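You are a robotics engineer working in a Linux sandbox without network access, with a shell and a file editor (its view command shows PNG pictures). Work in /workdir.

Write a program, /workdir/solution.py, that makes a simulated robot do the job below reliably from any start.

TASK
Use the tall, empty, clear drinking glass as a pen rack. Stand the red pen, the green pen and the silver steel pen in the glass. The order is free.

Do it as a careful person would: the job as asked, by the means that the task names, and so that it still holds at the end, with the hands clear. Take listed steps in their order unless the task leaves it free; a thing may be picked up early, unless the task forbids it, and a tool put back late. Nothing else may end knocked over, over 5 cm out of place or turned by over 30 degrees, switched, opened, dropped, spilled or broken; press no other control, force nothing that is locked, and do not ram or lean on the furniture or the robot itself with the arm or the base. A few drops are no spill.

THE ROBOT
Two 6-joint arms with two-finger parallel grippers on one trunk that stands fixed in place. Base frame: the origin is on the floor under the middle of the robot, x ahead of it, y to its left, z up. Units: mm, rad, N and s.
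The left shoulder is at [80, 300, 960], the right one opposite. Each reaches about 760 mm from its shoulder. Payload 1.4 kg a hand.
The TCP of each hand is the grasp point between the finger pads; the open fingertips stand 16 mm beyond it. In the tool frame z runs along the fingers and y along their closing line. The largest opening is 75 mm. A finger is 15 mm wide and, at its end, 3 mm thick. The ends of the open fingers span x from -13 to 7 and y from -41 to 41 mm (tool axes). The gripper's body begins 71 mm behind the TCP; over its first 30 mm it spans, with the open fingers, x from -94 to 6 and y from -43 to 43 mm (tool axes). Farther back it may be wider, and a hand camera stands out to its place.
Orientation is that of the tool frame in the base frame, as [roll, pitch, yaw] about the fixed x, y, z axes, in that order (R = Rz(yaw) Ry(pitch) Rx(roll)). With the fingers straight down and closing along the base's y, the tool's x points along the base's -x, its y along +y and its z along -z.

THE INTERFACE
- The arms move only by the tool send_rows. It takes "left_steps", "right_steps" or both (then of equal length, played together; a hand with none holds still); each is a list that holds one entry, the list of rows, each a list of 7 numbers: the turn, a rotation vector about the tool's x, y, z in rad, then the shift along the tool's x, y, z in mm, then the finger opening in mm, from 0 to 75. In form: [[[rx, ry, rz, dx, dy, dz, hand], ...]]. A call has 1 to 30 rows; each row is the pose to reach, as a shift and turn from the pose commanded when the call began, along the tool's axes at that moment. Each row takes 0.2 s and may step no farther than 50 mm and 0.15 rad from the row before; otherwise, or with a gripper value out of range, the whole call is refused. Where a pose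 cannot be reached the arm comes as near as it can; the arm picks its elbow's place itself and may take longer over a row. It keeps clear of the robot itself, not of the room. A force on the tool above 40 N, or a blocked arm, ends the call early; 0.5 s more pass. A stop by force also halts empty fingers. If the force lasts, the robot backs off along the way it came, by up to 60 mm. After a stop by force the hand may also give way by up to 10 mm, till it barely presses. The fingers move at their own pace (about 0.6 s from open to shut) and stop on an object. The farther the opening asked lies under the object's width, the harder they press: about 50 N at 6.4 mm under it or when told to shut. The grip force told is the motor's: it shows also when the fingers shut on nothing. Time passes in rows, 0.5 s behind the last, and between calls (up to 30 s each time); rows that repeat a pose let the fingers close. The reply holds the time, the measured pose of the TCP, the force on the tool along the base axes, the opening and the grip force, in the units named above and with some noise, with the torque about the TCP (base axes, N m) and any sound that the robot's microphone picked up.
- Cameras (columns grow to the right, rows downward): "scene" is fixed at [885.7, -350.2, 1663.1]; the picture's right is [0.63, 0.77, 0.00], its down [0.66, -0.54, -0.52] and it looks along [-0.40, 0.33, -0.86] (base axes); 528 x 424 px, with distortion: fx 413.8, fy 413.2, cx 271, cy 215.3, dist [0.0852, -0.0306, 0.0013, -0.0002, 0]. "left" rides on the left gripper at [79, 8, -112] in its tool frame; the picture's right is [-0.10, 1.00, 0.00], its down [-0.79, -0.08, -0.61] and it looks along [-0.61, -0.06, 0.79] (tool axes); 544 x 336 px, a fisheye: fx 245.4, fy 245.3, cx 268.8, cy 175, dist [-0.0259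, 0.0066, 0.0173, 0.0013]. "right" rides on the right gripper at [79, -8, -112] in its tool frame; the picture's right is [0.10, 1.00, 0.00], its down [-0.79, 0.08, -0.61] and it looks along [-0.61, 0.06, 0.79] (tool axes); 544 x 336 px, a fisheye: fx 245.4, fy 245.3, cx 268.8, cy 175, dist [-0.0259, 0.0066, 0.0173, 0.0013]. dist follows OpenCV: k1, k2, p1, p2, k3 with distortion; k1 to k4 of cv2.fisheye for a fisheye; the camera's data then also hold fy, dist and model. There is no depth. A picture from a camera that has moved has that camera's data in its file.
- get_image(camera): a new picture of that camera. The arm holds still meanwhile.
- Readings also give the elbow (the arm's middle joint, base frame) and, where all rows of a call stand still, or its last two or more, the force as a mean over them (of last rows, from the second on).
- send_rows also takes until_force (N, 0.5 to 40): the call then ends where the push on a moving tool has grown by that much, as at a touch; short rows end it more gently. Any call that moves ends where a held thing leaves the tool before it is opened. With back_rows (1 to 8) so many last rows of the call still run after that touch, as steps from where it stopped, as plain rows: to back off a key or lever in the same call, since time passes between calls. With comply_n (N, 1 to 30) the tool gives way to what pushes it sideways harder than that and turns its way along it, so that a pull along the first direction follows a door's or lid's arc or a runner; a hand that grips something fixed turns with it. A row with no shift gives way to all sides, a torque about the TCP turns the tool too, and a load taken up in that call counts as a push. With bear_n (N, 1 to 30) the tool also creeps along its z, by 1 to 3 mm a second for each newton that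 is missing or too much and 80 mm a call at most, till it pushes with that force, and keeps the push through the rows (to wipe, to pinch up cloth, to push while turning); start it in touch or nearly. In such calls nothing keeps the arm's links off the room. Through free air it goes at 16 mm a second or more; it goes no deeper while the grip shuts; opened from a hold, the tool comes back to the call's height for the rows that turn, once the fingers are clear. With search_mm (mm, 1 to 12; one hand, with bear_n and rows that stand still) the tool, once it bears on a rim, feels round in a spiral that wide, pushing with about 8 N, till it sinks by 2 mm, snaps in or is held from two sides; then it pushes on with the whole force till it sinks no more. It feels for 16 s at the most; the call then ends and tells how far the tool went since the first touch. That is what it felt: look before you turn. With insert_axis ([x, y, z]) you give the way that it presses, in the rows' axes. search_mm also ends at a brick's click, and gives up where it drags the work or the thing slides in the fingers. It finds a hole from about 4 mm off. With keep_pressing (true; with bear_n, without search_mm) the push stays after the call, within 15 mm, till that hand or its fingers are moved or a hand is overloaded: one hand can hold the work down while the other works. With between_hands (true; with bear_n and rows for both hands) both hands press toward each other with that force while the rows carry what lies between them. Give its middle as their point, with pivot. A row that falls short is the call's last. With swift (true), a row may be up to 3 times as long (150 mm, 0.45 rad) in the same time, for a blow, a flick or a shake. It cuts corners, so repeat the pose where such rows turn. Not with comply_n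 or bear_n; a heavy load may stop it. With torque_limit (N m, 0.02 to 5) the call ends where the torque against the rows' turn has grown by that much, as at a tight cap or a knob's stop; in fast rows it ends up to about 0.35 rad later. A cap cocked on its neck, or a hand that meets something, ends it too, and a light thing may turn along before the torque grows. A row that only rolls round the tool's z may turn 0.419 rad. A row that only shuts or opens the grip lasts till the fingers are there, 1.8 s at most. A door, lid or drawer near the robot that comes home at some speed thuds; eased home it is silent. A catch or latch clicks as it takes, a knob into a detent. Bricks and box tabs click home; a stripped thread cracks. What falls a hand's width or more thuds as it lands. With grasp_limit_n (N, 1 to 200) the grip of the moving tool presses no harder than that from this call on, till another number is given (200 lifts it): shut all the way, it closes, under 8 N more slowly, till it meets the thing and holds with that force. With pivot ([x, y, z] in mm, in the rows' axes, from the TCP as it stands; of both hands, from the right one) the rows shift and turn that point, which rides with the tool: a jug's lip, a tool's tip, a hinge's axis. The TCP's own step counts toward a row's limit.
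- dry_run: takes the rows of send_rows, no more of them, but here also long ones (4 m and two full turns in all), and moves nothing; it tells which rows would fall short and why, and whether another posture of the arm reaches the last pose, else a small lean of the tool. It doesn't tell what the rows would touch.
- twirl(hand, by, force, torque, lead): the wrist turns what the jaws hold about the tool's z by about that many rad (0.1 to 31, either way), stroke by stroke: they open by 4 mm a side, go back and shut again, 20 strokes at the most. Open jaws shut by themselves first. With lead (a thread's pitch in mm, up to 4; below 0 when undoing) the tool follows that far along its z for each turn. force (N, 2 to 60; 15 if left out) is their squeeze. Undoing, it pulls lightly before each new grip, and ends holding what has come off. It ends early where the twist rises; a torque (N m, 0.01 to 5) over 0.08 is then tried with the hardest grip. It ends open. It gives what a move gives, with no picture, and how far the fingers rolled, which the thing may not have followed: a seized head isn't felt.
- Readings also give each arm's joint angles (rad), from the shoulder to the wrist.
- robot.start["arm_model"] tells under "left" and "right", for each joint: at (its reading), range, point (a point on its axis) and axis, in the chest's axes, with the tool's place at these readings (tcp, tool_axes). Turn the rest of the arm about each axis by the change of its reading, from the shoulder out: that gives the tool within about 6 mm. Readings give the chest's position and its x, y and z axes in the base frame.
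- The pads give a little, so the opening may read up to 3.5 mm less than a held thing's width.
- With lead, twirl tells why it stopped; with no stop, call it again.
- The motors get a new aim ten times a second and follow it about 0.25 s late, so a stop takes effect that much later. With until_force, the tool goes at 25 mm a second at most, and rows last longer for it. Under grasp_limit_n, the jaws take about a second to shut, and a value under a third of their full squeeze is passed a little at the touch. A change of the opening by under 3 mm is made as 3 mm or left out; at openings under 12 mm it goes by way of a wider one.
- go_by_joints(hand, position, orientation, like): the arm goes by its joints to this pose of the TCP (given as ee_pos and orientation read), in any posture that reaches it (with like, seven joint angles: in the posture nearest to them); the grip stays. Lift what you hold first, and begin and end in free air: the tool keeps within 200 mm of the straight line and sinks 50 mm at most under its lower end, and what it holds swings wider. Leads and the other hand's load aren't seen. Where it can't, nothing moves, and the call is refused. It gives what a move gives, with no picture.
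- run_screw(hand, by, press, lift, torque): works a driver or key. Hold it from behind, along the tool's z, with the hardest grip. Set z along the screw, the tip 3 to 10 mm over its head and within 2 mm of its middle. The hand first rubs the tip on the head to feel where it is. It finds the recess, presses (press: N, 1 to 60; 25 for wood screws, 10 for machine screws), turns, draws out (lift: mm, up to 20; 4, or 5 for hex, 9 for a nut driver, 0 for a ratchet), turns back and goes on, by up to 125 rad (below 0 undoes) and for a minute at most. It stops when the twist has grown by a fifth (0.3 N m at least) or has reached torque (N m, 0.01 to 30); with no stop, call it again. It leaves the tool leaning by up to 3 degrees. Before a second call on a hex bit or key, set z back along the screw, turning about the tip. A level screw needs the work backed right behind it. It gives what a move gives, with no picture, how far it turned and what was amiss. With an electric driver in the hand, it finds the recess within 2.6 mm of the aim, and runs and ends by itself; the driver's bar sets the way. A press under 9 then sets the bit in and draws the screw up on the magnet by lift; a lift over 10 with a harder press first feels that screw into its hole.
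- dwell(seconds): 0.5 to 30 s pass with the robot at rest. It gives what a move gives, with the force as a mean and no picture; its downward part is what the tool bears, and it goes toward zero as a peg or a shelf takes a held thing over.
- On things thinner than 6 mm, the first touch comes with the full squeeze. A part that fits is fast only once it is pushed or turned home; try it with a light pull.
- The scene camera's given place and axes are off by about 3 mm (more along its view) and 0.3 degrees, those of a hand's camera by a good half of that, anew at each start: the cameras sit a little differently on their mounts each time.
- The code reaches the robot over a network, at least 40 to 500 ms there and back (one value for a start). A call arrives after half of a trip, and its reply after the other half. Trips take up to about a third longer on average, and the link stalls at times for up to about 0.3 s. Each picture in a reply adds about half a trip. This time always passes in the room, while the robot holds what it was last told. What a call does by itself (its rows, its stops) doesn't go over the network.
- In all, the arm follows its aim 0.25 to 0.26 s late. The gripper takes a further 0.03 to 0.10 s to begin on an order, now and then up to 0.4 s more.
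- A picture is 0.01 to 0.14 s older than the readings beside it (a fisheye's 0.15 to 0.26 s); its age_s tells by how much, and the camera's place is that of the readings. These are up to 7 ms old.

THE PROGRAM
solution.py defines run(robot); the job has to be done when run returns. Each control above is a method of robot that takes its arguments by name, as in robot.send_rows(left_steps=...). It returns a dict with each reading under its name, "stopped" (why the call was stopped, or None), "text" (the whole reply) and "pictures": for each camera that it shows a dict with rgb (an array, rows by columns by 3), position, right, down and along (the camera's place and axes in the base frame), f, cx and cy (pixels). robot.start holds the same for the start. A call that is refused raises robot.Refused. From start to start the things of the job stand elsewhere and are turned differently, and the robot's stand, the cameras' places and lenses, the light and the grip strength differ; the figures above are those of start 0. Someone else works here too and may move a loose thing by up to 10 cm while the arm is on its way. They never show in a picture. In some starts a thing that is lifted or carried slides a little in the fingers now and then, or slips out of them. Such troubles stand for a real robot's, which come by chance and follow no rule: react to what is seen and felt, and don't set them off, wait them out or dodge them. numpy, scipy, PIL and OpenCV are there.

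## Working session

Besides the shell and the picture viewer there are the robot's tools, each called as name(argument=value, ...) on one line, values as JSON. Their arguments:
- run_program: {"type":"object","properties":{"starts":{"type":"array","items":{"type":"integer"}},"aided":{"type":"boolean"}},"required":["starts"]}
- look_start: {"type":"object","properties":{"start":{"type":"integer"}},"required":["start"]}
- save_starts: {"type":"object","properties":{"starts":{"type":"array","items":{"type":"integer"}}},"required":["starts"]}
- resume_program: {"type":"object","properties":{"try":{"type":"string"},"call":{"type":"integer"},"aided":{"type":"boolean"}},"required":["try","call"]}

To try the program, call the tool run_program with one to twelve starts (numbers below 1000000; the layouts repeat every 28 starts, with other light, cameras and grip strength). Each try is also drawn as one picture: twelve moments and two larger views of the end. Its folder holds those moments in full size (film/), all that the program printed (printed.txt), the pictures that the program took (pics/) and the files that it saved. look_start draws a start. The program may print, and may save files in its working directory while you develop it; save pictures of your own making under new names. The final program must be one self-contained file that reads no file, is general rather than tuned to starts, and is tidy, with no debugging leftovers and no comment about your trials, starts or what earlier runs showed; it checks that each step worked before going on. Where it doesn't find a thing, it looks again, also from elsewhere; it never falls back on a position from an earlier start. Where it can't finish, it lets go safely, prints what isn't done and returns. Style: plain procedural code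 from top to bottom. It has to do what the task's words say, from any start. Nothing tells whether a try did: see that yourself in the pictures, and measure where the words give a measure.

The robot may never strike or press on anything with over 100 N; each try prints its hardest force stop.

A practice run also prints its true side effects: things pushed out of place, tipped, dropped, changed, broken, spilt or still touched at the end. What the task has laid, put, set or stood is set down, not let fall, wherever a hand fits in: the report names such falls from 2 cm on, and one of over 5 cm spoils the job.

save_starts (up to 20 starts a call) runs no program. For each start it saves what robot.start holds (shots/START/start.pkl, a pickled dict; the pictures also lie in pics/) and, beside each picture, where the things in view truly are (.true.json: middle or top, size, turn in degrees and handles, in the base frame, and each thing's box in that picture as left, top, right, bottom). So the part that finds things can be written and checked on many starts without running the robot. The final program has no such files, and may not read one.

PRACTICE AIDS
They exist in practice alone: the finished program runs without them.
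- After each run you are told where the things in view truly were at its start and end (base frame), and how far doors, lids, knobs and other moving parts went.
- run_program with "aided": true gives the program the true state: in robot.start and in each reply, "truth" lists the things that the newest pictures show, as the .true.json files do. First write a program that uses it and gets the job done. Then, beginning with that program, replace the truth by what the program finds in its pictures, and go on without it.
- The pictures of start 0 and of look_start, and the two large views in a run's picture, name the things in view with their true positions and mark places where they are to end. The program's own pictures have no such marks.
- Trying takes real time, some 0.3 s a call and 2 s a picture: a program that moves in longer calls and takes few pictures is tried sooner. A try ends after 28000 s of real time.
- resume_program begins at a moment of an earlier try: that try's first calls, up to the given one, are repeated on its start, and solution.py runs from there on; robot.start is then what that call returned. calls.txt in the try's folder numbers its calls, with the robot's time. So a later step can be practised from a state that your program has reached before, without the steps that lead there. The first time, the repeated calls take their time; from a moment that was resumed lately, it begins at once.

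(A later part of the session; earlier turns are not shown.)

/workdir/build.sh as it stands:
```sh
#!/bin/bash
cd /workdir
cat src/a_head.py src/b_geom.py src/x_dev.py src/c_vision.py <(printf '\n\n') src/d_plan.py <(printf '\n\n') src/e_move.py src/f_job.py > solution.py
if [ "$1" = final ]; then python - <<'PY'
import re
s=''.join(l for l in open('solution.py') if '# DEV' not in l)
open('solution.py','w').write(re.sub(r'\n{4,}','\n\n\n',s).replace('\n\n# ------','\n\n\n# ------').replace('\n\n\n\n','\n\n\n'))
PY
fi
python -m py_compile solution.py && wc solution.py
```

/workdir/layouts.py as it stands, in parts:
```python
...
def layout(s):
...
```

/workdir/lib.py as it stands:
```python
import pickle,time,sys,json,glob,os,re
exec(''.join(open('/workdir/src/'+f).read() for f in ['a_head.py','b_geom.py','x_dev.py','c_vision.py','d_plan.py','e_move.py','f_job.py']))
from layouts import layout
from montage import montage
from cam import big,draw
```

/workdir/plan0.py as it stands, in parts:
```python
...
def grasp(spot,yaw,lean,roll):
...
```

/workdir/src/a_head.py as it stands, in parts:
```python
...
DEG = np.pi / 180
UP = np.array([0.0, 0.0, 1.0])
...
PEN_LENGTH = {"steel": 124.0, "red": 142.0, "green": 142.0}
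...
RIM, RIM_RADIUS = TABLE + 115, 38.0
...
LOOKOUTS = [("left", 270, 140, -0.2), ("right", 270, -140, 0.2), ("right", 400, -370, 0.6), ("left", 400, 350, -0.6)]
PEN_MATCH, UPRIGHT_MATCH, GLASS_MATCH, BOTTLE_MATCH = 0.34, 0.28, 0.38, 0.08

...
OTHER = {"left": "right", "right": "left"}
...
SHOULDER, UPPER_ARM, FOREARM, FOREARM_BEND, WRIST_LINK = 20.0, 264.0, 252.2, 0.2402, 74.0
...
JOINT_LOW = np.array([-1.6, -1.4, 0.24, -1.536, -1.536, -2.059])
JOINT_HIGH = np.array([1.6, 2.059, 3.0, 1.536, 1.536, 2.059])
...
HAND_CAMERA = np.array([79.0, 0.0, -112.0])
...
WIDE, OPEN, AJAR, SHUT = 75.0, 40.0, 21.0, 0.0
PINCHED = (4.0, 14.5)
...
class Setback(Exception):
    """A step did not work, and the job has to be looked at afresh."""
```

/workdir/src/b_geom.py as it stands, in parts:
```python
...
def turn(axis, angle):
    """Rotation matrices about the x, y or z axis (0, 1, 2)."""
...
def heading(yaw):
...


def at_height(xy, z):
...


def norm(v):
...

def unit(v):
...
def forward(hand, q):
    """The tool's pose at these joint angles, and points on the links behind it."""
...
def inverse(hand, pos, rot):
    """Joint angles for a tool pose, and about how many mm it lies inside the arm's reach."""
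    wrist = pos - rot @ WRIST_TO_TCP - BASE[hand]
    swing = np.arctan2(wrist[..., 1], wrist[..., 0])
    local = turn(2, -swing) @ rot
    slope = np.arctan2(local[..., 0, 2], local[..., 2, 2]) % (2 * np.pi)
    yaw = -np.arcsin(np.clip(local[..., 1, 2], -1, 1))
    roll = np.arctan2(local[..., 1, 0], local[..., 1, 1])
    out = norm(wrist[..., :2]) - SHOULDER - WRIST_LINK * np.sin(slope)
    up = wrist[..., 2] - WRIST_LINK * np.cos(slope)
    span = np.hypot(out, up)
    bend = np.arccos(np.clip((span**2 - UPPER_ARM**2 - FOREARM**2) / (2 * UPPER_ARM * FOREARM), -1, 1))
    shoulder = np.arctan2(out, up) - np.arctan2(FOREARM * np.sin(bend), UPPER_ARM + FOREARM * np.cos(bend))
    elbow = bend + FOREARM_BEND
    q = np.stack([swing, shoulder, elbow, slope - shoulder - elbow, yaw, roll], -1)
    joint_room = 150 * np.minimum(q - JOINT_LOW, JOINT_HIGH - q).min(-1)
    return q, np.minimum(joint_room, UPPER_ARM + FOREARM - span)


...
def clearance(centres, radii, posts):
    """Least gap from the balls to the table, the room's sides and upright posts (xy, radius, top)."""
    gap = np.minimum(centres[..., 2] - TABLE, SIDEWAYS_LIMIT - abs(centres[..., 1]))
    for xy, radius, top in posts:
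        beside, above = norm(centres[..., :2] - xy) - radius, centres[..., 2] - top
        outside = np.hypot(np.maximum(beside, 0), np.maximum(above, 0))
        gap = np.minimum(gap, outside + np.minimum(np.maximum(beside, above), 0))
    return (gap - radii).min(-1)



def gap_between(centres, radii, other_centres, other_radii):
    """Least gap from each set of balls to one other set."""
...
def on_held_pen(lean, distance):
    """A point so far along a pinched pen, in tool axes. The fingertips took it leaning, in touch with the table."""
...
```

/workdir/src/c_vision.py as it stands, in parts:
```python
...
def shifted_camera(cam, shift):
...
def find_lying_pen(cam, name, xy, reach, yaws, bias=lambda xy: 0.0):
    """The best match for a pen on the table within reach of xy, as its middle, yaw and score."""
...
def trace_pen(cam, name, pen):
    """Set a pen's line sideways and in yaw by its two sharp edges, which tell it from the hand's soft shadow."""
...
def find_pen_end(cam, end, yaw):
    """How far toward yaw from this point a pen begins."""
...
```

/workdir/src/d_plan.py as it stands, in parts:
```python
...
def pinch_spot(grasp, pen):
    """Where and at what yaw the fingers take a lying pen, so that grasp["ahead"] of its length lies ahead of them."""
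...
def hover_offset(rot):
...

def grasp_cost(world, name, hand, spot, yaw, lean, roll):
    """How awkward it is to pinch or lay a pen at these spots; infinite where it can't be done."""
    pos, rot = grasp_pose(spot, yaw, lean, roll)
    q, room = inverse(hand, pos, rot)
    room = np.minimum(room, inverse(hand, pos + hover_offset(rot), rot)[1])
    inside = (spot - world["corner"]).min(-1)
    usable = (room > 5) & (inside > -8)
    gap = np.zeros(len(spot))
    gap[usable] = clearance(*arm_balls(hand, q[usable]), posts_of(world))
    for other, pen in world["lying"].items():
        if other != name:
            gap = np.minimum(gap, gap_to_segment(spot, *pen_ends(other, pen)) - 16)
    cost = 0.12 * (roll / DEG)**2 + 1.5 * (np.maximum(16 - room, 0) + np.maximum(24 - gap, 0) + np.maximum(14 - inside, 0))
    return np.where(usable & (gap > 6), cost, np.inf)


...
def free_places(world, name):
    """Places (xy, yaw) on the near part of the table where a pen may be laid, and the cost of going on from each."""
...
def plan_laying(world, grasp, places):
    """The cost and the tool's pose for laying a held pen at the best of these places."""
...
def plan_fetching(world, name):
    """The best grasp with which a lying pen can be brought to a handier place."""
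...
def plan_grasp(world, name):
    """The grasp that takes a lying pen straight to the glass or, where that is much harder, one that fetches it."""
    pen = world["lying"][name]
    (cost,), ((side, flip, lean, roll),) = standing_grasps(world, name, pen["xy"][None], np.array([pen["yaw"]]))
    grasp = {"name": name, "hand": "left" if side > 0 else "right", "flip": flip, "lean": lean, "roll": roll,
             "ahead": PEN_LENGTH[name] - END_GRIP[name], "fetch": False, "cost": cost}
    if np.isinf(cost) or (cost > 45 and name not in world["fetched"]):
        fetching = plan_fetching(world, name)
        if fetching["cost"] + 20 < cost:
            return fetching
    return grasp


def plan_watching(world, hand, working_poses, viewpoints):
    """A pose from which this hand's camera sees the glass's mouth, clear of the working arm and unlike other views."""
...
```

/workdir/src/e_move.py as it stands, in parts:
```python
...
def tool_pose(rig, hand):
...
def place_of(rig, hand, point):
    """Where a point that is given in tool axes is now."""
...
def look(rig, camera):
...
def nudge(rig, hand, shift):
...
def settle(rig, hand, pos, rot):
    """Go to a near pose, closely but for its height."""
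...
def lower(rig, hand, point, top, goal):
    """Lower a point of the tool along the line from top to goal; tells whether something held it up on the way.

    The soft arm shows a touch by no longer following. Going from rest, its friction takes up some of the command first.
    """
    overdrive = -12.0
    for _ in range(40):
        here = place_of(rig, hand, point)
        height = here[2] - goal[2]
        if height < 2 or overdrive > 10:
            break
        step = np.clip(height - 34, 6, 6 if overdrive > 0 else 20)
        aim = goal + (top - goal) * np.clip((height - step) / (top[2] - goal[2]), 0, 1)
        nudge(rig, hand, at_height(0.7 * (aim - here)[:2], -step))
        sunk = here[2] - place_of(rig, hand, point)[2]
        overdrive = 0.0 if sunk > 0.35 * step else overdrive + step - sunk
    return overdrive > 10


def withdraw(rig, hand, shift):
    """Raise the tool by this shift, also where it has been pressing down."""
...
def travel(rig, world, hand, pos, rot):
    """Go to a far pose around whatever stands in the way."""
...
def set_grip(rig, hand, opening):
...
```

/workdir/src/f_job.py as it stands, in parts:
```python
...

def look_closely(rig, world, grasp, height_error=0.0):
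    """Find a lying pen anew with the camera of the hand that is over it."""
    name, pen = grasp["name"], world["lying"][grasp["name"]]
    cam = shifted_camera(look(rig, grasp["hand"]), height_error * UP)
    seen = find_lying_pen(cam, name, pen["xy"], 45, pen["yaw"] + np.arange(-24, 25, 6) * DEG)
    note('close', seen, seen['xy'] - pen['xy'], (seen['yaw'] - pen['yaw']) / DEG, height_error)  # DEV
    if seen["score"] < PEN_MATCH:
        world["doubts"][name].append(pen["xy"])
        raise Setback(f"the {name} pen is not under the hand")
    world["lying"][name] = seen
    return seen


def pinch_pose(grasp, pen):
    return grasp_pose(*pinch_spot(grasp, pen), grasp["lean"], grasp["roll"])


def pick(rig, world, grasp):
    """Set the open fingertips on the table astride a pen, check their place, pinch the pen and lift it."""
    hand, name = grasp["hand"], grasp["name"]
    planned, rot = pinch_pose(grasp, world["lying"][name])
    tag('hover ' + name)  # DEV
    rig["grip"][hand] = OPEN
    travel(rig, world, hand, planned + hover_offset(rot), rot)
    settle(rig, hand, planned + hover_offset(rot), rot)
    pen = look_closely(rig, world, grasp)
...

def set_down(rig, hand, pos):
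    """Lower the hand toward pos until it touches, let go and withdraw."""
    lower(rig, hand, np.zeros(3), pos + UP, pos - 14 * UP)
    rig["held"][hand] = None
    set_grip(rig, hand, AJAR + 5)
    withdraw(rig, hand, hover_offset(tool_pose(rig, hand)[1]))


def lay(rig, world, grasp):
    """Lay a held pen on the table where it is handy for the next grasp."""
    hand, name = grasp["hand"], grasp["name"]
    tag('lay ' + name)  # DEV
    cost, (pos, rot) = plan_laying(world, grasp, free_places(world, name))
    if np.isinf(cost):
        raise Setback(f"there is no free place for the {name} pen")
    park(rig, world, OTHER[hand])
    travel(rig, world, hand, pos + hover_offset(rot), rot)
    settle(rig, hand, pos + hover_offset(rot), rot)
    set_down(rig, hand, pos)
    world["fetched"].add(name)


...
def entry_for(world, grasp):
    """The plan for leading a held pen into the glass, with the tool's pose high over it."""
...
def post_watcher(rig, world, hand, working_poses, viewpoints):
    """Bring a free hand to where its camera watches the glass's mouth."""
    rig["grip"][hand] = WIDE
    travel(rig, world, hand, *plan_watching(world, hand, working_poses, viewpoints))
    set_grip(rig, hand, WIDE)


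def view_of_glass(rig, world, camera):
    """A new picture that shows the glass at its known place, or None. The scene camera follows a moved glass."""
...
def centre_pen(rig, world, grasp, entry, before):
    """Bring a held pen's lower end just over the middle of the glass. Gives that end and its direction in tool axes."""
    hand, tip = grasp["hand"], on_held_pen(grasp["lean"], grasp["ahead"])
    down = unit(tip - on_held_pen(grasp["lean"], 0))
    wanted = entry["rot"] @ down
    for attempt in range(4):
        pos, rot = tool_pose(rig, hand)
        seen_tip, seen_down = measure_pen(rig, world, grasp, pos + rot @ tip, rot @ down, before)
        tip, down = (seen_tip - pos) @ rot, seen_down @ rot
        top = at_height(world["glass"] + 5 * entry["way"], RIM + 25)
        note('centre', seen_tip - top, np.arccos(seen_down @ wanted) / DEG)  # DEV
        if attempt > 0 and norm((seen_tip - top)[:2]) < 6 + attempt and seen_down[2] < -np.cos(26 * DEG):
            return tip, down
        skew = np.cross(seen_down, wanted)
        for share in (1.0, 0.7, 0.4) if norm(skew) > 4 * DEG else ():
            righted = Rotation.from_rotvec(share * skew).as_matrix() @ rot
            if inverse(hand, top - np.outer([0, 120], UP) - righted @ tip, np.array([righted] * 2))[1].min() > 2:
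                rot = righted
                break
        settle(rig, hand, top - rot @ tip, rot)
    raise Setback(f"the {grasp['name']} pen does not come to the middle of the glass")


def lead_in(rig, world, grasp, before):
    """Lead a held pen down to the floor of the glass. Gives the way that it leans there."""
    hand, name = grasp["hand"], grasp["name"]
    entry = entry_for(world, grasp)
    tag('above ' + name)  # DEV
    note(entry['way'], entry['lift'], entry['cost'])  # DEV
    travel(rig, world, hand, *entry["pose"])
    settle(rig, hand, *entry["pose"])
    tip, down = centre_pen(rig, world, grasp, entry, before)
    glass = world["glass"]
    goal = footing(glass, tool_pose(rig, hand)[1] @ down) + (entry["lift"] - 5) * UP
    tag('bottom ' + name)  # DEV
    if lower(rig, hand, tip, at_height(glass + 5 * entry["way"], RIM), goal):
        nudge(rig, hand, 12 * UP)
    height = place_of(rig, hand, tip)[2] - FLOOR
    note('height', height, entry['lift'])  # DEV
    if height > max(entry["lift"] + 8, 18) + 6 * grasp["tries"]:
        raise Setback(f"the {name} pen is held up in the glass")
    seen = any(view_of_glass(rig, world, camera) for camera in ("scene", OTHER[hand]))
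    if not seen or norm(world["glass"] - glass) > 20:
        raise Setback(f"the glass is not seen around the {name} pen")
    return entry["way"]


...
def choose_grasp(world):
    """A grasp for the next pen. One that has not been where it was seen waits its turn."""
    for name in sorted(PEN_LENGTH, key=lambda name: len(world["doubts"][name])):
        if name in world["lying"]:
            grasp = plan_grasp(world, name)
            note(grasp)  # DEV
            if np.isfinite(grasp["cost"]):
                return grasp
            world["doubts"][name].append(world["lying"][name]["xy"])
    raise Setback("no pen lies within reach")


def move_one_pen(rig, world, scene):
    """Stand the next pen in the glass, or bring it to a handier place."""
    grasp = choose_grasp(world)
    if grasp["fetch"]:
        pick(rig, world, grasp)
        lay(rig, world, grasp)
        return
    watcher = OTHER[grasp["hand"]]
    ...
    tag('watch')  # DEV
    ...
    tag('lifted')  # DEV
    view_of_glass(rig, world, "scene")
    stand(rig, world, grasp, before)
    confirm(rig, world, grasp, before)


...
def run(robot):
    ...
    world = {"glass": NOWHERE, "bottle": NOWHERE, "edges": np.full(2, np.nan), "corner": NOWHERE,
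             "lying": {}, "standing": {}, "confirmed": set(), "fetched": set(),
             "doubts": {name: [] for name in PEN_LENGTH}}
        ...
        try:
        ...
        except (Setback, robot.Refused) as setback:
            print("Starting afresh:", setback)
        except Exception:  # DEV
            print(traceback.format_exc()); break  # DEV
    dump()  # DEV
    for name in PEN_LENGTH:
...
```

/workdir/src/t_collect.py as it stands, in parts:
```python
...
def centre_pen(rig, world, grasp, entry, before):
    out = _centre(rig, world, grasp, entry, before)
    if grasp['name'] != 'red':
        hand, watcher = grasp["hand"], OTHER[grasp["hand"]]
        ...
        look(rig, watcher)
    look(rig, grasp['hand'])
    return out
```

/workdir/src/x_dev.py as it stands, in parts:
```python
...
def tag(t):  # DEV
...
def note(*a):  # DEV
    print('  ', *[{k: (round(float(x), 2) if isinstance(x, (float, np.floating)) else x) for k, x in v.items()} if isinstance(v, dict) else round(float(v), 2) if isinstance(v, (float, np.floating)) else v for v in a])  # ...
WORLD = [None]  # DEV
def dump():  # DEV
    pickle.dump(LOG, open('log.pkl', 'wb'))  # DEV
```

```bash
cd /workdir && export OMP_NUM_THREADS=1 && python - <<'EOF'
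def sub(f,a,b):
    s=open('src/'+f).read(); assert s.count(a)==1,(f,a,s.count(a)); open('src/'+f,'w').write(s.replace(a,b))
def between(f,a,b,new):
    s=open('src/'+f).read(); i=s.index(a); j=s.index(b,i); open('src/'+f,'w').write(s[:i]+new+s[j:])
sub('a_head.py','PEN_MATCH, UPRIGHT_MATCH, GLASS_MATCH, BOTTLE_MATCH = 0.34, 0.28, 0.38, 0.08','PEN_MATCH, TRACE_MATCH, UPRIGHT_MATCH, GLASS_MATCH, BOTTLE_MATCH = 0.34, 0.6, 0.28, 0.38, 0.08')
sub('b_geom.py','(2 * UPPER_ARM * FOREARM), -1, 1))','(2 * UPPER_ARM * FOREARM), -1, 0.975))')
sub('b_geom.py','    return (gap - radii).min(-1)\n\n\n\n','    return (gap - radii).min(-1)\n\n\n')
sub('d_plan.py','usable = (room > 5) & (inside > -8)','usable = (room > least_room) & (inside > -8)')
sub('d_plan.py','def grasp_cost(world, name, hand, spot, yaw, lean, roll):','def grasp_cost(world, name, hand, spot, yaw, lean, roll, least_room=11):')
sub('d_plan.py','''    cost = 0.12 * (roll / DEG)**2 + 1.5 * (np.maximum(16 - room, 0) + np.maximum(24 - gap, 0) + np.maximum(14 - inside, 0))
''','''    cost = 0.12 * (roll / DEG)**2 + 2.5 * np.maximum(24 - room, 0)
    cost += 1.5 * (np.maximum(24 - gap, 0) + np.maximum(14 - inside, 0))
    for failure in world["failures"]:
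        cost += 25 * (failure["hand"] == hand) * (norm(spot - failure["spot"]) < 20) * (abs(lean - failure["lean"]) < 0.2)
''')
sub('d_plan.py','''    if np.isinf(cost) or (cost > 45 and name not in world["fetched"]):
        fetching = plan_fetching(world, name)
        if fetching["cost"] + 20 < cost:
''','''    bother = 20 + 30 * world["fetches"][name]
    if cost > bother + 15:
        fetching = plan_fetching(world, name)
        if fetching["cost"] + bother < cost:
''')
sub('e_move.py','''    pos, rot = tool_pose(rig, hand)
    for first in range(0, len(positions), 30):''','''    pos, rot = tool_pose(rig, hand)
    reachable = np.clip(inverse(hand, positions, rotations)[0], JOINT_LOW + 0.02, JOINT_HIGH - 0.02)
    positions, rotations, _ = forward(hand, reachable)
    for first in range(0, len(positions), 30):''')
sub('e_move.py','''        nudge(rig, hand, at_height(0.7 * (aim - here)[:2], -step))
        sunk = here[2] - place_of(rig, hand, point)[2]
        overdrive = 0.0 if sunk > 0.35 * step else overdrive + step - sunk
''','''        astray = (aim - here)[:2]
        nudge(rig, hand, at_height(0.7 * astray * (norm(astray) > 2), -step))
        sunk = here[2] - place_of(rig, hand, point)[2]
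        overdrive = 0.0 if sunk > 0.35 * step else -6.0 if sunk < -3 else overdrive + step - sunk
''')
between('f_job.py','def look_closely','def pinch_pose','''def look_closely(cam, grasp, pen):
    """A lying pen as a close picture shows it, placed by the end that is nearer to the fingers."""
    name, half = grasp["name"], PEN_LENGTH[grasp["name"]] / 2
    seen = trace_pen(cam, name, pen)
    if seen["score"] < TRACE_MATCH:
        raise Setback(f"the {name} pen is not between the fingers")
    inward = seen["yaw"] + grasp["flip"] + np.pi * (grasp["ahead"] < half)
    shift = find_pen_end(cam, seen["xy"] - half * heading(inward), inward)
    note('close', seen, seen['xy'] - pen['xy'], (seen['yaw'] - pen['yaw']) / DEG, shift)  # DEV
    return {**seen, "xy": seen["xy"] + shift * heading(inward)}


''')
between('f_job.py','def pick','def set_down','''def hover(rig, world, grasp):
    """Bring the open hand over a lying pen. Gives the pen as the hand's camera shows it."""
    hand, name, pen = grasp["hand"], grasp["name"], world["lying"][grasp["name"]]
    pos, rot = pinch_pose(grasp, pen)
    tag('hover ' + name)  # DEV
    rig["grip"][hand] = OPEN
    travel(rig, world, hand, pos + hover_offset(rot), rot)
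    settle(rig, hand, pos + hover_offset(rot), rot)
    cam = look(rig, hand)
    seen = find_lying_pen(cam, name, pen["xy"], 45, pen["yaw"] + np.arange(-24, 25, 6) * DEG)
    note('hover', seen, seen['xy'] - pen['xy'], (seen['yaw'] - pen['yaw']) / DEG)  # DEV
    if seen["score"] < PEN_MATCH or trace_pen(cam, name, seen)["score"] < TRACE_MATCH:
        world["doubts"][name].append(pen["xy"])
        raise Setback(f"the {name} pen is not under the hand")
    return look_closely(cam, grasp, seen)


def straddle(rig, world, grasp, pen):
    """Set the open fingertips on the table astride a pen. Gives how much more of it lies ahead than was planned."""
    hand, name = grasp["hand"], grasp["name"]
    planned = pinch_spot(grasp, world["lying"][name])[0]
    for attempt in range(3):
        (spot, yaw), (pos, rot) = pinch_spot(grasp, pen), pinch_pose(grasp, pen)
        cost = grasp_cost(world, name, hand, spot[None], np.array([yaw]), grasp["lean"], grasp["roll"], least_room=0)
        if norm(spot - planned) > 25 and np.isinf(cost[0]):
            raise Setback(f"the {name} pen lies too far from where it was seen")
        tag('touch ' + name)  # DEV
        settle(rig, hand, pos + hover_offset(rot), rot)
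        touched = lower(rig, hand, np.zeros(3), pos + UP, pos - 14 * UP)
        height_error = pos[2] + OPEN / 2 * abs(np.sin(grasp["roll"])) - tool_pose(rig, hand)[0][2]
        pen = look_closely(shifted_camera(look(rig, hand), touched * height_error * UP), grasp, pen)
        spot, seen_yaw = pinch_spot(grasp, pen)
        miss = spot - place_of(rig, hand, on_held_pen(grasp["lean"], 0))[:2]
        along, beside = miss @ heading(seen_yaw), miss @ heading(seen_yaw + np.pi / 2)
        note('miss', along, beside, (seen_yaw - yaw) / DEG, touched, height_error)  # DEV
        if abs(along) < 4 + attempt + 6 * grasp["fetch"] and abs(beside) < 7 + attempt and abs(seen_yaw - yaw) < 0.2:
            return along
        withdraw(rig, hand, hover_offset(rot))
    raise Setback(f"the fingers do not get astride the {name} pen")


def pick(rig, world, grasp):
    """Pinch a lying pen and lift it. A grasp that does not work is noted, so that the next plan differs."""
    hand, name = grasp["hand"], grasp["name"]
    world["failures"].append({**grasp, "spot": pinch_spot(grasp, world["lying"][name])[0]})
    grasp["ahead"] += straddle(rig, world, grasp, hover(rig, world, grasp))
    tag('shut ' + name)  # DEV
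    for opening in (26.0, 16.0, SHUT):
        set_grip(rig, hand, opening)
    if PINCHED[0] < rig["read"][hand + "_opening"] < PINCHED[1]:
        rig["held"][hand] = grasp
        del world["lying"][name]
    else:
        set_grip(rig, hand, OPEN)
    withdraw(rig, hand, hover_offset(tool_pose(rig, hand)[1]))
    if not rig["held"][hand]:
        raise Setback(f"the fingers have not shut on the {name} pen")
    world["failures"].pop()


''')
sub('f_job.py','world["fetched"].add(name)','world["fetches"][name] += 1')
sub('f_job.py','"confirmed": set(), "fetched": set(),','"confirmed": set(), "fetches": dict.fromkeys(PEN_LENGTH, 0), "failures": [],')
sub('f_job.py','''    seen = any(view_of_glass(rig, world, camera) for camera in ("scene", OTHER[hand]))
    if not seen or norm(world["glass"] - glass) > 20:
        raise Setback(f"the glass is not seen around the {name} pen")
''','''    view_of_glass(rig, world, "scene")
    if norm(world["glass"] - glass) > 20:
        raise Setback(f"the glass is not around the {name} pen")
''')
sub('f_job.py','''    """A grasp for the next pen. One that has not been where it was seen waits its turn."""
    for name in sorted(PEN_LENGTH, key=lambda name: len(world["doubts"][name])):''','''    """A grasp for the next pen. One that has often not been caught waits its turn."""
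    failed = [failure["name"] for failure in world["failures"]]
    for name in sorted(PEN_LENGTH, key=lambda name: failed.count(name) // 3):''')
sub('f_job.py','''    travel(rig, world, hand, *plan_watching(world, hand, working_poses, viewpoints))
    set_grip(rig, hand, WIDE)
''','''    travel(rig, world, hand, *plan_watching(world, hand, working_poses, viewpoints))
    set_grip(rig, hand, WIDE)
    rig["read"] = rig["robot"].dwell(seconds=4.0)
''')
sub('f_job.py','''            print("Starting afresh:", setback)
''','''            print("Starting afresh:", setback)
            SETBACKS.append(1)  # DEV
            if len(SETBACKS) > 4: break  # DEV
''')
sub('x_dev.py','WORLD = [None]  # DEV\n','WORLD = [None]  # DEV\nSETBACKS = []  # DEV\n')
EOF
cat > tmp/plantest.py <<'EOF'
import sys; sys.path.insert(0,'.')
from lib import *
from multiprocessing import Pool
def one(s):
    L=layout(s); t=time.time(); out=[]
    w=dict(glass=L['glass'],bottle=L['bottle'],corner=np.array(L['edges'])+[8,3],standing={},fetches=dict.fromkeys(PEN_LENGTH,0),failures=[],lying={n:dict(xy=v[0],yaw=v[1]) for n,v in L['pens'].items()})
    sc=pickle.load(open(f'shots/{s}/start.pkl','rb'))['pictures']['scene']
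    for n in PEN_LENGTH:
        o=n[0]+':'
        for k in range(3):
            g=plan_grasp(w,n)
            if np.isinf(g['cost']): o+=' FAIL'; break
            pose=pinch_pose(g,w['lying'][n]); q,room=inverse(g['hand'],*pose); room=min(room,inverse(g['hand'],pose[0]+hover_offset(pose[1]),pose[1])[1])
            o+=' %s%s l%d r%d c%d m%d'%('F' if g['fetch'] else '',g['hand'][0],round(g['lean']/DEG),round(g['roll']/DEG),g['cost'],room)
            if g['fetch']:
                c,(pos,rot)=plan_laying(w,g,free_places(w,n)); m=pos+rot@on_held_pen(g['lean'],g['ahead']-PEN_LENGTH[n]/2); d=rot@(on_held_pen(g['lean'],1)-on_held_pen(g['lean'],0))
                w['lying'][n]=dict(xy=m[:2],yaw=np.arctan2(d[1],d[0])); w['fetches'][n]+=1
            else:
                e=entry_for(w,g); tip=on_held_pen(g['lean'],g['ahead'])
                d=e['rot']@(tip-on_held_pen(g['lean'],0))
                try: wp=plan_watching(w,OTHER[g['hand']],[pose,e['pose']],[sc['position']])
                except Setback: wp=None
                o+=' [s%d h%d m%d w%s]'%(round(np.arccos(-unit(d)[2])/DEG),e['lift'],inverse(g['hand'],*e['pose'])[1],'NONE' if wp is None else int(norm(wp[0]+wp[1]@HAND_CAMERA-at_height(w['glass'],RIM+20))))
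                w['standing'][n]=e['way']; del w['lying'][n]; break
        out.append(o.ljust(60))
    return '%2d '%s+'|'.join(out)+'%.0fs'%(time.time()-t)
with Pool(2) as p:
    for o in p.imap(one,range(28)): print(o,flush=True)
EOF
python tmp/plantest.py
```

```text
 0 s: Fr l-30 r0 c23 m33 r l15 r0 c20 m29 [s7 h11 m28 w560]    |r: Fl l-35 r0 c20 m131 r l10 r0 c17 m28 [s7 h0 m18 w560]    |g: Fr l-40 r15 c71 m20 r l15 r0 c23 m67 [s7 h0 m23 w560]    3s
 1 s: l l0 r-4 c13 m23 [s13 h4 m42 w500]                       |r: l l0 r8 c34 m21 [s13 h3 m59 w440]                        |g: Fr l-35 r0 c7 m46 l l15 r0 c4 m57 [s7 h0 m82 w410]       2s
 2 s: r l10 r0 c3 m39 [s7 h0 m69 w320]                         |r: l l10 r0 c7 m35 [s7 h0 m116 w530]                        |g: r l30 r0 c17 m20 [s7 h0 m43 w350]                        0s
 3 s: l l10 r0 c3 m41 [s7 h0 m74 w350]                         |r: Fl l-40 r5 c19 m45 r l10 r0 c3 m44 [s7 h0 m91 w349]      |g: r l20 r0 c18 m51 [s7 h0 m113 w320]                       1s
 4 s: Fl l-25 r0 c34 m24 l l20 r0 c31 m61 [s13 h13 m17 w440]   |r: Fl l-20 r0 c33 m37 l l10 r0 c31 m47 [s13 h3 m18 w470]    |g: Fr l-40 r0 c42 m27 l l10 r0 c33 m28 [s13 h3 m22 w440]    3s
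 5 s: r l10 r0 c3 m57 [s7 h0 m19 w380]                         |r: l l15 r0 c7 m43 [s7 h0 m26 w350]                         |g: Fr l-40 r0 c8 m35 r l15 r0 c4 m56 [s7 h0 m64 w380]       2s
 6 s: r l10 r0 c3 m85 [s7 h0 m53 w349]                         |r: Fl l-30 r0 c7 m31 r l15 r0 c4 m31 [s7 h0 m84 w349]       |g: Fr l-15 r0 c5 m29 r l15 r0 c4 m39 [s7 h0 m84 w379]       3s
 7 s: l l5 r0 c8 m37 [s7 h7 m20 w350]                          |r: l l10 r0 c4 m33 [s7 h0 m28 w380]                         |g: Fr l-20 r-20 c64 m24 l l15 r0 c4 m61 [s7 h0 m44 w350]    1s
 8 s: Fr l-20 r0 c22 m36 r l15 r0 c20 m27 [s7 h11 m19 w409]    |r: Fl l-30 r0 c24 m71 r l15 r0 c21 m24 [s13 h3 m18 w440]    |g: Fr l-45 r-10 c58 m27 r l15 r0 c23 m50 [s13 h3 m23 w409]  3s
 9 s: Fr l-15 r0 c5 m51 r l10 r0 c3 m71 [s7 h0 m68 w350]       |r: Fl l-15 r0 c5 m31 l l10 r0 c3 m86 [s7 h0 m52 w379]       |g: Fr l-20 r0 c6 m29 r l15 r0 c4 m56 [s7 h0 m99 w350]       4s
10 s: r l10 r0 c3 m29 [s7 h0 m22 w350]                         |r: l l10 r-12 c27 m26 [s7 h0 m46 w380]                      |g: Fr l-15 r0 c5 m24 r l15 r0 c4 m56 [s7 h0 m53 w350]       2s
11 s: r l5 r0 c21 m34 [s7 h3 m19 w349]                         |r: l l15 r0 c4 m27 [s7 h0 m60 w380]                         |g: r l15 r0 c4 m29 [s7 h0 m35 w349]                         0s
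12 s: l l10 r8 c15 m27 [s7 h0 m91 w440]                        |r: Fl l-10 r0 c4 m43 r l10 r0 c3 m31 [s7 h0 m30 w349]       |g: Fr l-40 r20 c91 m15 l l15 r0 c4 m57 [s7 h0 m122 w499]    2s
13 s: l l5 r0 c5 m32 [s7 h3 m144 w470]                         |r: l l30 r0 c10 m57 [s7 h0 m96 w320]                        |g: Fr l-30 r0 c7 m46 l l15 r0 c4 m38 [s7 h0 m156 w380]      1s
14 s: r l10 r0 c3 m62 [s7 h0 m71 w320]                         |r: l l10 r0 c3 m41 [s7 h0 m126 w380]                        |g: r l15 r0 c4 m28 [s7 h0 m102 w320]                        0s
15 s: l l5 r0 c5 m43 [s7 h3 m54 w350]                          |r: Fl l-10 r0 c4 m40 r l10 r0 c3 m24 [s7 h0 m59 w379]       |g: r l15 r0 c5 m59 [s7 h0 m91 w349]                         2s
16 s: l l10 r0 c3 m60 [s7 h0 m51 w350]                         |r: Fl l-10 r0 c5 m82 l l15 r0 c4 m55 [s7 h0 m82 w320]       |g: r l20 r0 c5 m51 [s7 h0 m134 w350]                        1s
17 s: Fr l-25 r0 c6 m40 r l10 r0 c3 m40 [s7 h0 m50 w380]       |r: Fl l-10 r0 c6 m89 r l15 r0 c5 m46 [s7 h0 m81 w380]       |g: Fr l-15 r0 c5 m32 r l15 r0 c4 m56 [s7 h0 m81 w380]       4s
18 s: r l5 r0 c13 m46 [s7 h7 m16 w380]                         |r: Fl l-35 r0 c7 m35 r l10 r0 c3 m31 [s7 h0 m25 w350]       |g: Fr l-35 r0 c7 m29 r l15 r0 c4 m56 [s7 h0 m40 w380]       3s
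19 s: l l30 r0 c28 m23 [s13 h9 m46 w440]                       |r: l l5 r0 c12 m37 [s7 h0 m20 w410]                         |g: Fr l-35 r0 c21 m24 l l5 r0 c17 m24 [s7 h0 m22 w410]      1s
20 s: Fr l-40 r0 c9 m78 l l5 r0 c5 m29 [s7 h3 m21 w410]        |r: Fl l-35 r0 c8 m24 l l15 r0 c4 m76 [s7 h0 m36 w379]       |g: Fr l-40 r0 c10 m26 l l15 r0 c4 m24 [s7 h0 m36 w409]      4s
21 s: Fl l-15 r0 c21 m29 l l15 r0 c20 m41 [s7 h11 m19 w530]    |r: Fl l-15 r0 c21 m35 l l15 r0 c20 m76 [s13 h3 m18 w530]    |g: Fr l-30 r0 c26 m45 l l15 r0 c23 m24 [s13 h3 m23 w530]    2s
22 s: r l10 r0 c3 m91 [s7 h0 m38 w349]                         |r: l l10 r0 c3 m31 [s7 h0 m20 w379]                         |g: r l0 r-8 c29 m24 [s13 h3 m67 w379]                       0s
23 s: l l15 r0 c19 m56 [s7 h11 m27 w350]                       |r: Fl l-10 r0 c4 m95 r l5 r0 c3 m39 [s7 h0 m26 w379]        |g: Fr l-10 r0 c5 m36 r l15 r0 c4 m63 [s7 h0 m56 w379]       3s
24 s: l l10 r0 c3 m59 [s7 h0 m160 w440]                        |r: Fl l-10 r0 c5 m82 r l10 r0 c4 m45 [s7 h0 m47 w349]       |g: r l20 r0 c5 m35 [s7 h0 m69 w320]                         1s
25 s: r l10 r-8 c15 m31 [s7 h0 m34 w320]                       |r: l l30 r0 c24 m18 [s7 h0 m20 w379]                        |g: Fr l-40 r-5 c17 m23 r l15 r0 c4 m56 [s7 h0 m65 w350]     1s
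26 s: l l15 r0 c20 m44 [s7 h11 m29 w350]                       |r: l l10 r0 c16 m65 [s7 h0 m19 w410]                        |g: Fr l-15 r0 c13 m39 r l5 r0 c12 m73 [s7 h0 m23 w380]      2s
27 s: l l5 r0 c5 m35 [s7 h3 m29 w380]                          |r: Fl l-30 r0 c8 m42 l l10 r0 c5 m86 [s7 h0 m39 w380]       |g: Fr l-25 r0 c6 m42 l l15 r0 c4 m61 [s7 h0 m44 w410]       3s
```

```bash
cd /workdir && python - <<'EOF'
s=open('src/t_collect.py').read()
s=s.replace("    look(rig, grasp['hand'])\n","").replace("grasp['name'] != 'red'","grasp['name'] == 'steel'")
open('src/t_collect.py','w').write(s)
EOF
./build.sh && cat src/t_collect.py >> solution.py
```

```text
 1261  8251 62111 solution.py
```

run_program(starts=[56,57,60,61,63,64,66,68,69,75,76,81], aided=true)

```text
start 56: the program ran to its end; ended at 426 s after 326 calls; force stops 0; side effects: none; picture: runs/012_start56/film.png
truly, at the start (base frame, mm): pen middle [527.0, 192.0, 785.0], turned -155.0 degrees; drinking glass middle [778.0, -168.0, 838.0], turned -108.0 degrees; pen middle [643.0, -191.0, 785.0], turned 86.0 degrees; steel pen middle [537.0, 32.0, 785.0], turned 17.0 degrees; foil pouch middle [780.0, 280.0, 782.0], turned -95.0 degrees; water bottle middle [770.0, 150.0, 886.0], turned -90.0 degrees; foil pouch middle [780.0, 390.0, 782.0], turned -86.0 degrees; lid middle [770.0, 150.0, 990.0], turned -90.0 degrees; sponge middle [775.0, 515.0, 796.0]
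truly, at the end (base frame, mm): pen middle [768.0, -178.0, 854.0], turned 8.0 degrees; drinking glass middle [777.0, -167.0, 838.0], turned -107.0 degrees; pen middle [770.0, -165.0, 859.0], turned -6.0 degrees; steel pen middle [770.0, -157.0, 845.0], turned 19.0 degrees
truly, parts that move: top bench pedestal drawer slides from 0 (shut) to 455 (open) mm: 0 at the start, 0 to 0 on the way, 0 at the end
.9  
       r t 402.6 1 [ 0.  0. -6.] [ 0.3  0.  -0.4] at [751.4, -160.6, 919.8] F [0.8, 0.2, 1.9] open 11.5 49.9  
       r t 403.4 1 [ 0.  0. -6.] [ 0.7  0.  -0.1] at [752.1, -160.6, 913.7] F [-0.1, 1.3, 1.7] open 11.5 50.1  
       r t 404.2 1 [ 0.  0. -6.] [-0.6 -0.2 -0.4] at [751.5, -160.8, 907.3] F [-1.1, 0.7, 1.4] open 11.5 49.8  
       r t 405.0 1 [ 0.  0. -6.] [0.5 0.1 1.1] at [752.0, -160.7, 902.4] F [-1.0, 0.5, 1.7] open 11.5 50.2  
       r t 405.9 1 [-0.  0. -6.] [ 0.8 -0.3  2.8] at [752.8, -161.0, 899.2] F [0.3, 0.4, 1.7] open 11.5 50.1  
       r t 406.7 1 [-2.   0.4 -6. ] [ 1.8 -0.1  5.5] at [752.6, -160.7, 898.7] F [-0.6, -0.7, 2.5] open 11.5 49.9  
       r t 407.5 1 [-2.8 -0.1 -6. ] [1.3 0.5 5.5] at [751.1, -160.3, 898.2] F [1.4, -0.6, 4.2] open 11.5 50.0  
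       r t 408.5 2 [ 0. -0. 12.] [  0.   -0.3 -11.5] at [751.1, -160.6, 898.7] F [3.9, 1.3, -1.6] open 11.5 50.4  
   height 2.99 0.0
   pic 48 scene ('pen', [764, -178, 856], 5, 72) ('drink', [777, -168, 838], -109, 1) ('pen', [767, -162, 864], -20, 102) ('steel', [767, -153, 846], 19, 98)
   glass [0.  1.5] 0.52 [0.  1.5] 0.52
-- release green
       r t 409.9 2 [0. 0. 0.] [-0.8  0.5 -2.1] at [750.3, -160.1, 896.6] F [-0.2, -0.1, -0.3] open 21.4 0.0  
       r t 410.9 2 [ 0.  0. 20.] [ -3.   -1.  -18.5] at [747.3, -161.1, 898.1] F [2.7, 0.7, -2.2] open 21.4 0.1  
       r t 412.8 6 [ 3.   1.  63.5] [-0.8  0.2 -9.4] at [749.5, -159.9, 952.2] F [-1.6, 0.5, -3.0] open 21.4 0.0  
       r t 413.6 1 [ 0.8 -0.2  9.4] [-0.2  0.2  1.1] at [750.1, -159.9, 962.7] F [-1.5, -0.3, -2.8] open 21.4 0.1  
       r t 418.9 23 [-440.1 -240.1   -2.7] [ 4.5 -2.7  5.6] at [314.5, -402.7, 965.6] F [4.4, -0.7, 1.2] open 21.4 0.1  
-- confirm green
   pic 49 left ('pen', [768, -178, 854], 8, 69) ('drink', [777, -167, 838], -107, 0) ('pen', [770, -165, 859], -6, 99) ('steel', [770, -157, 845], 19, 105)
   pic 50 scene ('pen', [768, -178, 854], 8, 69) ('drink', [777, -167, 838], -107, 0) ('pen', [770, -165, 859], -6, 99) ('steel', [770, -157, 845], 19, 105)
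       l t 425.3 19 [-154.6  361.  -175.7] [ 0.7 -2.9 -1.8] at [310.7, 397.1, 958.2] F [6.2, 0.0, 2.7] open 75.0 0.0  
-- survey
   pic 51 scene ('pen', [768, -178, 854], 8, 69) ('drink', [777, -167, 838], -107, 0) ('pen', [770, -165, 859], -6, 99) ('steel', [770, -157, 845], 19, 105)
   bottle [768. 156.] 0.61 [ 452. -292.]
   glass [ 773. -162.] 0.67
The steel pen stands in the glass.
The red pen stands in the glass.
The green pen stands in the glass.

start 57: the program ran to its end; ended at 497 s after 334 calls; force stops 0; side effects: none; picture: runs/012_start57/film.png
truly, at the start (base frame, mm): pen middle [491.0, 247.0, 785.0], turned -158.0 degrees; drinking glass middle [702.0, 122.0, 838.0], turned 25.0 degrees; pen middle [581.0, -13.0, 785.0], turned -162.0 degrees; steel pen middle [467.0, 145.0, 785.0], turned -57.0 degrees; water bottle middle [720.0, 250.0, 886.0], turned -90.0 degrees; lid middle [720.0, 250.0, 990.0], turned -90.0 degrees; foil pouch middle [730.0, 380.0, 782.0], turned -95.0 degrees; foil pouch middle [730.0, 490.0, 782.0], turned -86.0 degrees
truly, at the end (base frame, mm): pen middle [705.0, 140.0, 857.0], turned -98.0 degrees; drinking glass middle [701.0, 123.0, 838.0], turned 25.0 degrees; pen middle [680.0, 119.0, 858.0], turned -176.0 degrees; steel pen middle [721.0, 116.0, 850.0], turned 166.0 degrees; lid middle [720.0, 250.0, 990.0], turned -90.0 degrees; water bottle middle [720.0, 250.0, 886.0], turned -90.0 degrees
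truly, parts that move: sealer arm turns from 0 (shut) to 24 (open) degrees: -0 at the start, -0 to -0 on the way, -0 at the end; top bench pedestal drawer slides from 0 (shut) to 455 (open) mm: 0 at the start, 0 to 0 on the way, 0 at the end
4, 0.2, 2.0] open 7.9 54.7  
       l t 471.6 1 [ 0.  0. -6.] [ 0.1 -0.3  0.2] at [666.3, 119.7, 949.4] F [1.0, 0.4, 3.9] open 7.9 55.0  
       l t 472.6 1 [ 0.  0. -6.] [ 0.2 -0.1  0. ] at [666.5, 119.6, 943.4] F [-0.3, 0.3, 2.1] open 7.9 54.6  
       l t 473.5 1 [ 0.  0. -6.] [0.1 0.3 0.4] at [666.6, 119.9, 937.8] F [-3.3, 0.0, 4.5] open 7.9 54.8  
       l t 474.5 1 [ 0.  0. -6.] [ 0.1 -0.6  0.5] at [666.7, 119.3, 932.3] F [-1.5, 0.0, 2.6] open 7.9 55.2  
       l t 475.5 1 [-1.3  0.9 -6. ] [ 0.3  0.5 -0.5] at [665.7, 120.7, 925.8] F [2.2, -0.9, 2.4] open 7.9 55.3  
       l t 476.5 1 [ 0. -0. -6.] [-0.1 -0.8  0.2] at [665.6, 119.9, 920.0] F [1.9, -0.4, 2.2] open 7.9 55.4  
       l t 477.4 1 [ 0.  0. -6.] [1.2 0.9 5.4] at [666.8, 120.8, 919.4] F [0.7, 0.4, 3.4] open 7.9 55.0  
       l t 478.4 1 [-2.7  0.3 -6. ] [ 1.7 -1.1  5.5] at [665.8, 120.0, 918.9] F [2.0, -0.5, 2.4] open 7.9 54.5  
       l t 479.5 2 [ 0.  0. 12.] [  0.1   0.5 -10.8] at [665.9, 120.5, 920.1] F [0.7, 0.2, -1.1] open 7.9 54.9  
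   height -0.33 0.0
   pic 59 scene ('pen', [708, 140, 857], -104, 73) ('drink', [701, 123, 838], 26, 0) ('pen', [689, 119, 860], -175, 97) ('steel', [722, 117, 850], 168, 79)
   glass [1.5 0. ] 0.44 [1.5 0. ] 0.44
-- release green
       l t 481.3 2 [-0.  0. -0.] [-0.7 -0.2 -2. ] at [665.2, 120.3, 918.1] F [1.7, 0.0, -1.2] open 21.1 0.1  
       l t 482.5 2 [ 0. -0. 20.] [ -4.4   1.7 -18.1] at [660.8, 122.0, 920.0] F [0.2, -0.9, -3.7] open 21.1 0.1  
       l t 484.5 6 [ 4.4 -1.7 63.1] [-0.2  1.2 -0.1] at [665.0, 121.5, 983.0] F [-0.7, 0.0, -2.9] open 21.1 0.1  
       l t 489.5 20 [-355.   278.5  -23. ] [ 2.  -1.2  1.3] at [312.0, 398.8, 961.3] F [-1.8, -1.8, -2.5] open 21.1 0.0  
-- confirm green
   pic 60 right ('pen', [705, 140, 857], -98, 73) ('drink', [701, 123, 838], 25, 0) ('pen', [680, 119, 858], -176, 104) ('steel', [721, 116, 850], 166, 79)
   pic 61 scene ('pen', [705, 140, 857], -98, 73) ('drink', [701, 123, 838], 25, 0) ('pen', [680, 119, 858], -176, 104) ('steel', [721, 116, 850], 166, 79)
       r t 496.7 19 [-217.3 -364.6 -112.5] [ 3.2  4.5 -2.7] at [313.2, -395.5, 957.3] F [4.9, -1.7, 1.8] open 75.1 0.0  
-- survey
   pic 62 scene ('pen', [705, 140, 857], -98, 73) ('drink', [701, 123, 838], 25, 0) ('pen', [680, 119, 858], -176, 104) ('steel', [721, 116, 850], 166, 79)
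   bottle [712. 276.] 0.71 [ 408. -192.]
   glass [699.5 130.5] 0.53
The steel pen stands in the glass.
The red pen stands in the glass.
The green pen stands in the glass.

start 60: the program ran to its end; ended at 446 s after 322 calls; force stops 0; side effects: none; picture: runs/012_start60/film.png
truly, at the start (base frame, mm): pen middle [581.0, 303.0, 785.0], turned 141.0 degrees; drinking glass middle [773.0, 58.0, 838.0], turned -38.0 degrees; pen middle [660.0, -191.0, 785.0], turned 143.0 degrees; steel pen middle [536.0, -14.0, 785.0], turned 144.0 degrees
truly, at the end (base frame, mm): pen middle [766.0, 45.0, 853.0], turned 179.0 degrees; drinking glass middle [773.0, 57.0, 838.0], turned -37.0 degrees; pen middle [768.0, 58.0, 852.0], turned -8.0 degrees; steel pen middle [770.0, 72.0, 849.0], turned 127.0 degrees
truly, parts that move: sealer arm turns from 0 (shut) to 24 (open) degrees: -0 at the start, -0 to -0 on the way, -0 at the end; top bench pedestal drawer slides from 0 (shut) to 455 (open) mm: 0 at the start, 0 to 0 on the way, 0 at the end
.7, 65.6, 907.1] F [-8.0, 0.4, 1.2] open 11.5 58.2  
       l t 421.0 1 [ 0.  0. -6.] [0.8 0.3 5.1] at [744.5, 65.9, 906.2] F [-4.5, 0.4, 1.1] open 11.5 58.3  
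       l t 421.9 1 [ 0.  0. -6.] [1.1 0.7 2. ] at [745.6, 66.6, 902.2] F [1.3, -2.1, 0.8] open 11.5 58.0  
       l t 422.8 1 [ 0. -0. -6.] [ 0.9 -0.2  3.4] at [746.5, 66.4, 899.6] F [-8.7, 1.9, 2.6] open 11.5 57.9  
       l t 423.6 1 [ 0.  0. -6.] [ 1.1 -0.8  3.2] at [747.6, 65.6, 896.8] F [-7.9, 1.7, 1.9] open 11.5 58.1  
       l t 424.5 1 [-2.5  1.2 -6. ] [1.  0.3 3. ] at [746.1, 67.1, 893.8] F [0.9, -0.7, 2.2] open 11.5 57.3  
       l t 425.4 1 [-1.4  0.3 -6. ] [ 1.6 -0.7  5.3] at [746.3, 66.7, 893.1] F [0.8, -0.2, 3.0] open 11.5 57.7  
       l t 426.3 1 [-2.4  0.8 -6. ] [ 2.  -1.   5.9] at [745.9, 66.5, 893.0] F [2.5, -0.5, 3.1] open 11.5 57.8  
       l t 427.4 2 [-0.  0. 12.] [  0.1   0.3 -11.7] at [746.0, 66.8, 893.3] F [2.5, -1.9, 0.0] open 11.5 57.9  
   height 8.44 4.56
   pic 46 scene ('pen', [766, 47, 853], 179, 117) ('drink', [773, 57, 838], -38, 0) ('pen', [768, 57, 864], -4, 94) ('steel', [765, 68, 848], 148, 112)
   glass [1.5 0. ] 0.25 [1.5 0. ] 0.25
-- release green
       l t 429.1 2 [0. 0. 0.] [0.3 1.4 1. ] at [746.3, 68.2, 894.3] F [1.0, -0.2, 1.5] open 21.2 0.1  
       l t 430.2 2 [-0.  0. 20.] [ -3.1   0.4 -19.2] at [743.2, 68.6, 895.1] F [-3.0, 0.2, -2.1] open 21.2 0.1  
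       l t 432.1 6 [ 3.1 -0.4 64.2] [ -1.3   0.5 -16.2] at [745.0, 68.7, 943.1] F [-1.5, 0.1, -2.6] open 21.2 0.1  
       l t 433.2 2 [ 1.3 -0.5 16.2] [-0.4 -0.3  1.2] at [745.9, 67.9, 960.5] F [3.0, -1.7, -2.0] open 21.2 0.0  
       l t 439.2 26 [-435.9  332.1   -0.5] [4.  0.4 4.2] at [314.0, 400.4, 964.2] F [2.2, -1.2, 0.7] open 21.2 0.0  
-- confirm green
   pic 47 right ('pen', [766, 45, 853], 179, 117) ('drink', [773, 57, 838], -37, 0) ('pen', [768, 58, 852], -8, 86) ('steel', [770, 72, 849], 127, 110)
   pic 48 scene ('pen', [766, 45, 853], 179, 117) ('drink', [773, 57, 838], -37, 0) ('pen', [768, 58, 852], -8, 86) ('steel', [770, 72, 849], 127, 110)
       r t 445.6 17 [-233.4 -278.8 -136.4] [-0.9  2.5 -1.1] at [309.1, -397.5, 958.9] F [3.5, -0.2, 1.4] open 74.9 0.1  
-- survey
   pic 49 scene ('pen', [766, 45, 853], 179, 117) ('drink', [773, 57, 838], -37, 0) ('pen', [768, 58, 852], -8, 86) ('steel', [770, 72, 849], 127, 110)
   bottle [774. 198.] 0.77 [ 462. -260.]
   glass [779.  51.] 0.42
The steel pen stands in the glass.
The red pen stands in the glass.
The green pen stands in the glass.

start 61: the program ran to its end; ended at 360 s after 261 calls; force stops 0; side effects: none; picture: runs/012_start61/film.png
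truly, at the start (base frame, mm): pen middle [469.0, 255.0, 785.0], turned 54.0 degrees; drinking glass middle [699.0, -48.0, 838.0], turned 155.0 degrees; pen middle [672.0, -205.0, 785.0], turned -14.0 degrees; steel pen middle [476.0, -116.0, 785.0], turned 110.0 degrees; water bottle middle [720.0, 200.0, 886.0], turned -90.0 degrees; foil pouch middle [730.0, 330.0, 782.0], turned -95.0 degrees; lid middle [720.0, 200.0, 990.0], turned -90.0 degrees; foil pouch middle [730.0, 440.0, 782.0], turned -86.0 degrees; sponge middle [725.0, 565.0, 796.0]
truly, at the end (base frame, mm): pen middle [679.0, -41.0, 858.0], turned 177.0 degrees; drinking glass middle [699.0, -49.0, 838.0], turned 155.0 degrees; pen middle [688.0, -66.0, 857.0], turned 33.0 degrees; steel pen middle [708.0, -48.0, 851.0], turned -150.0 degrees
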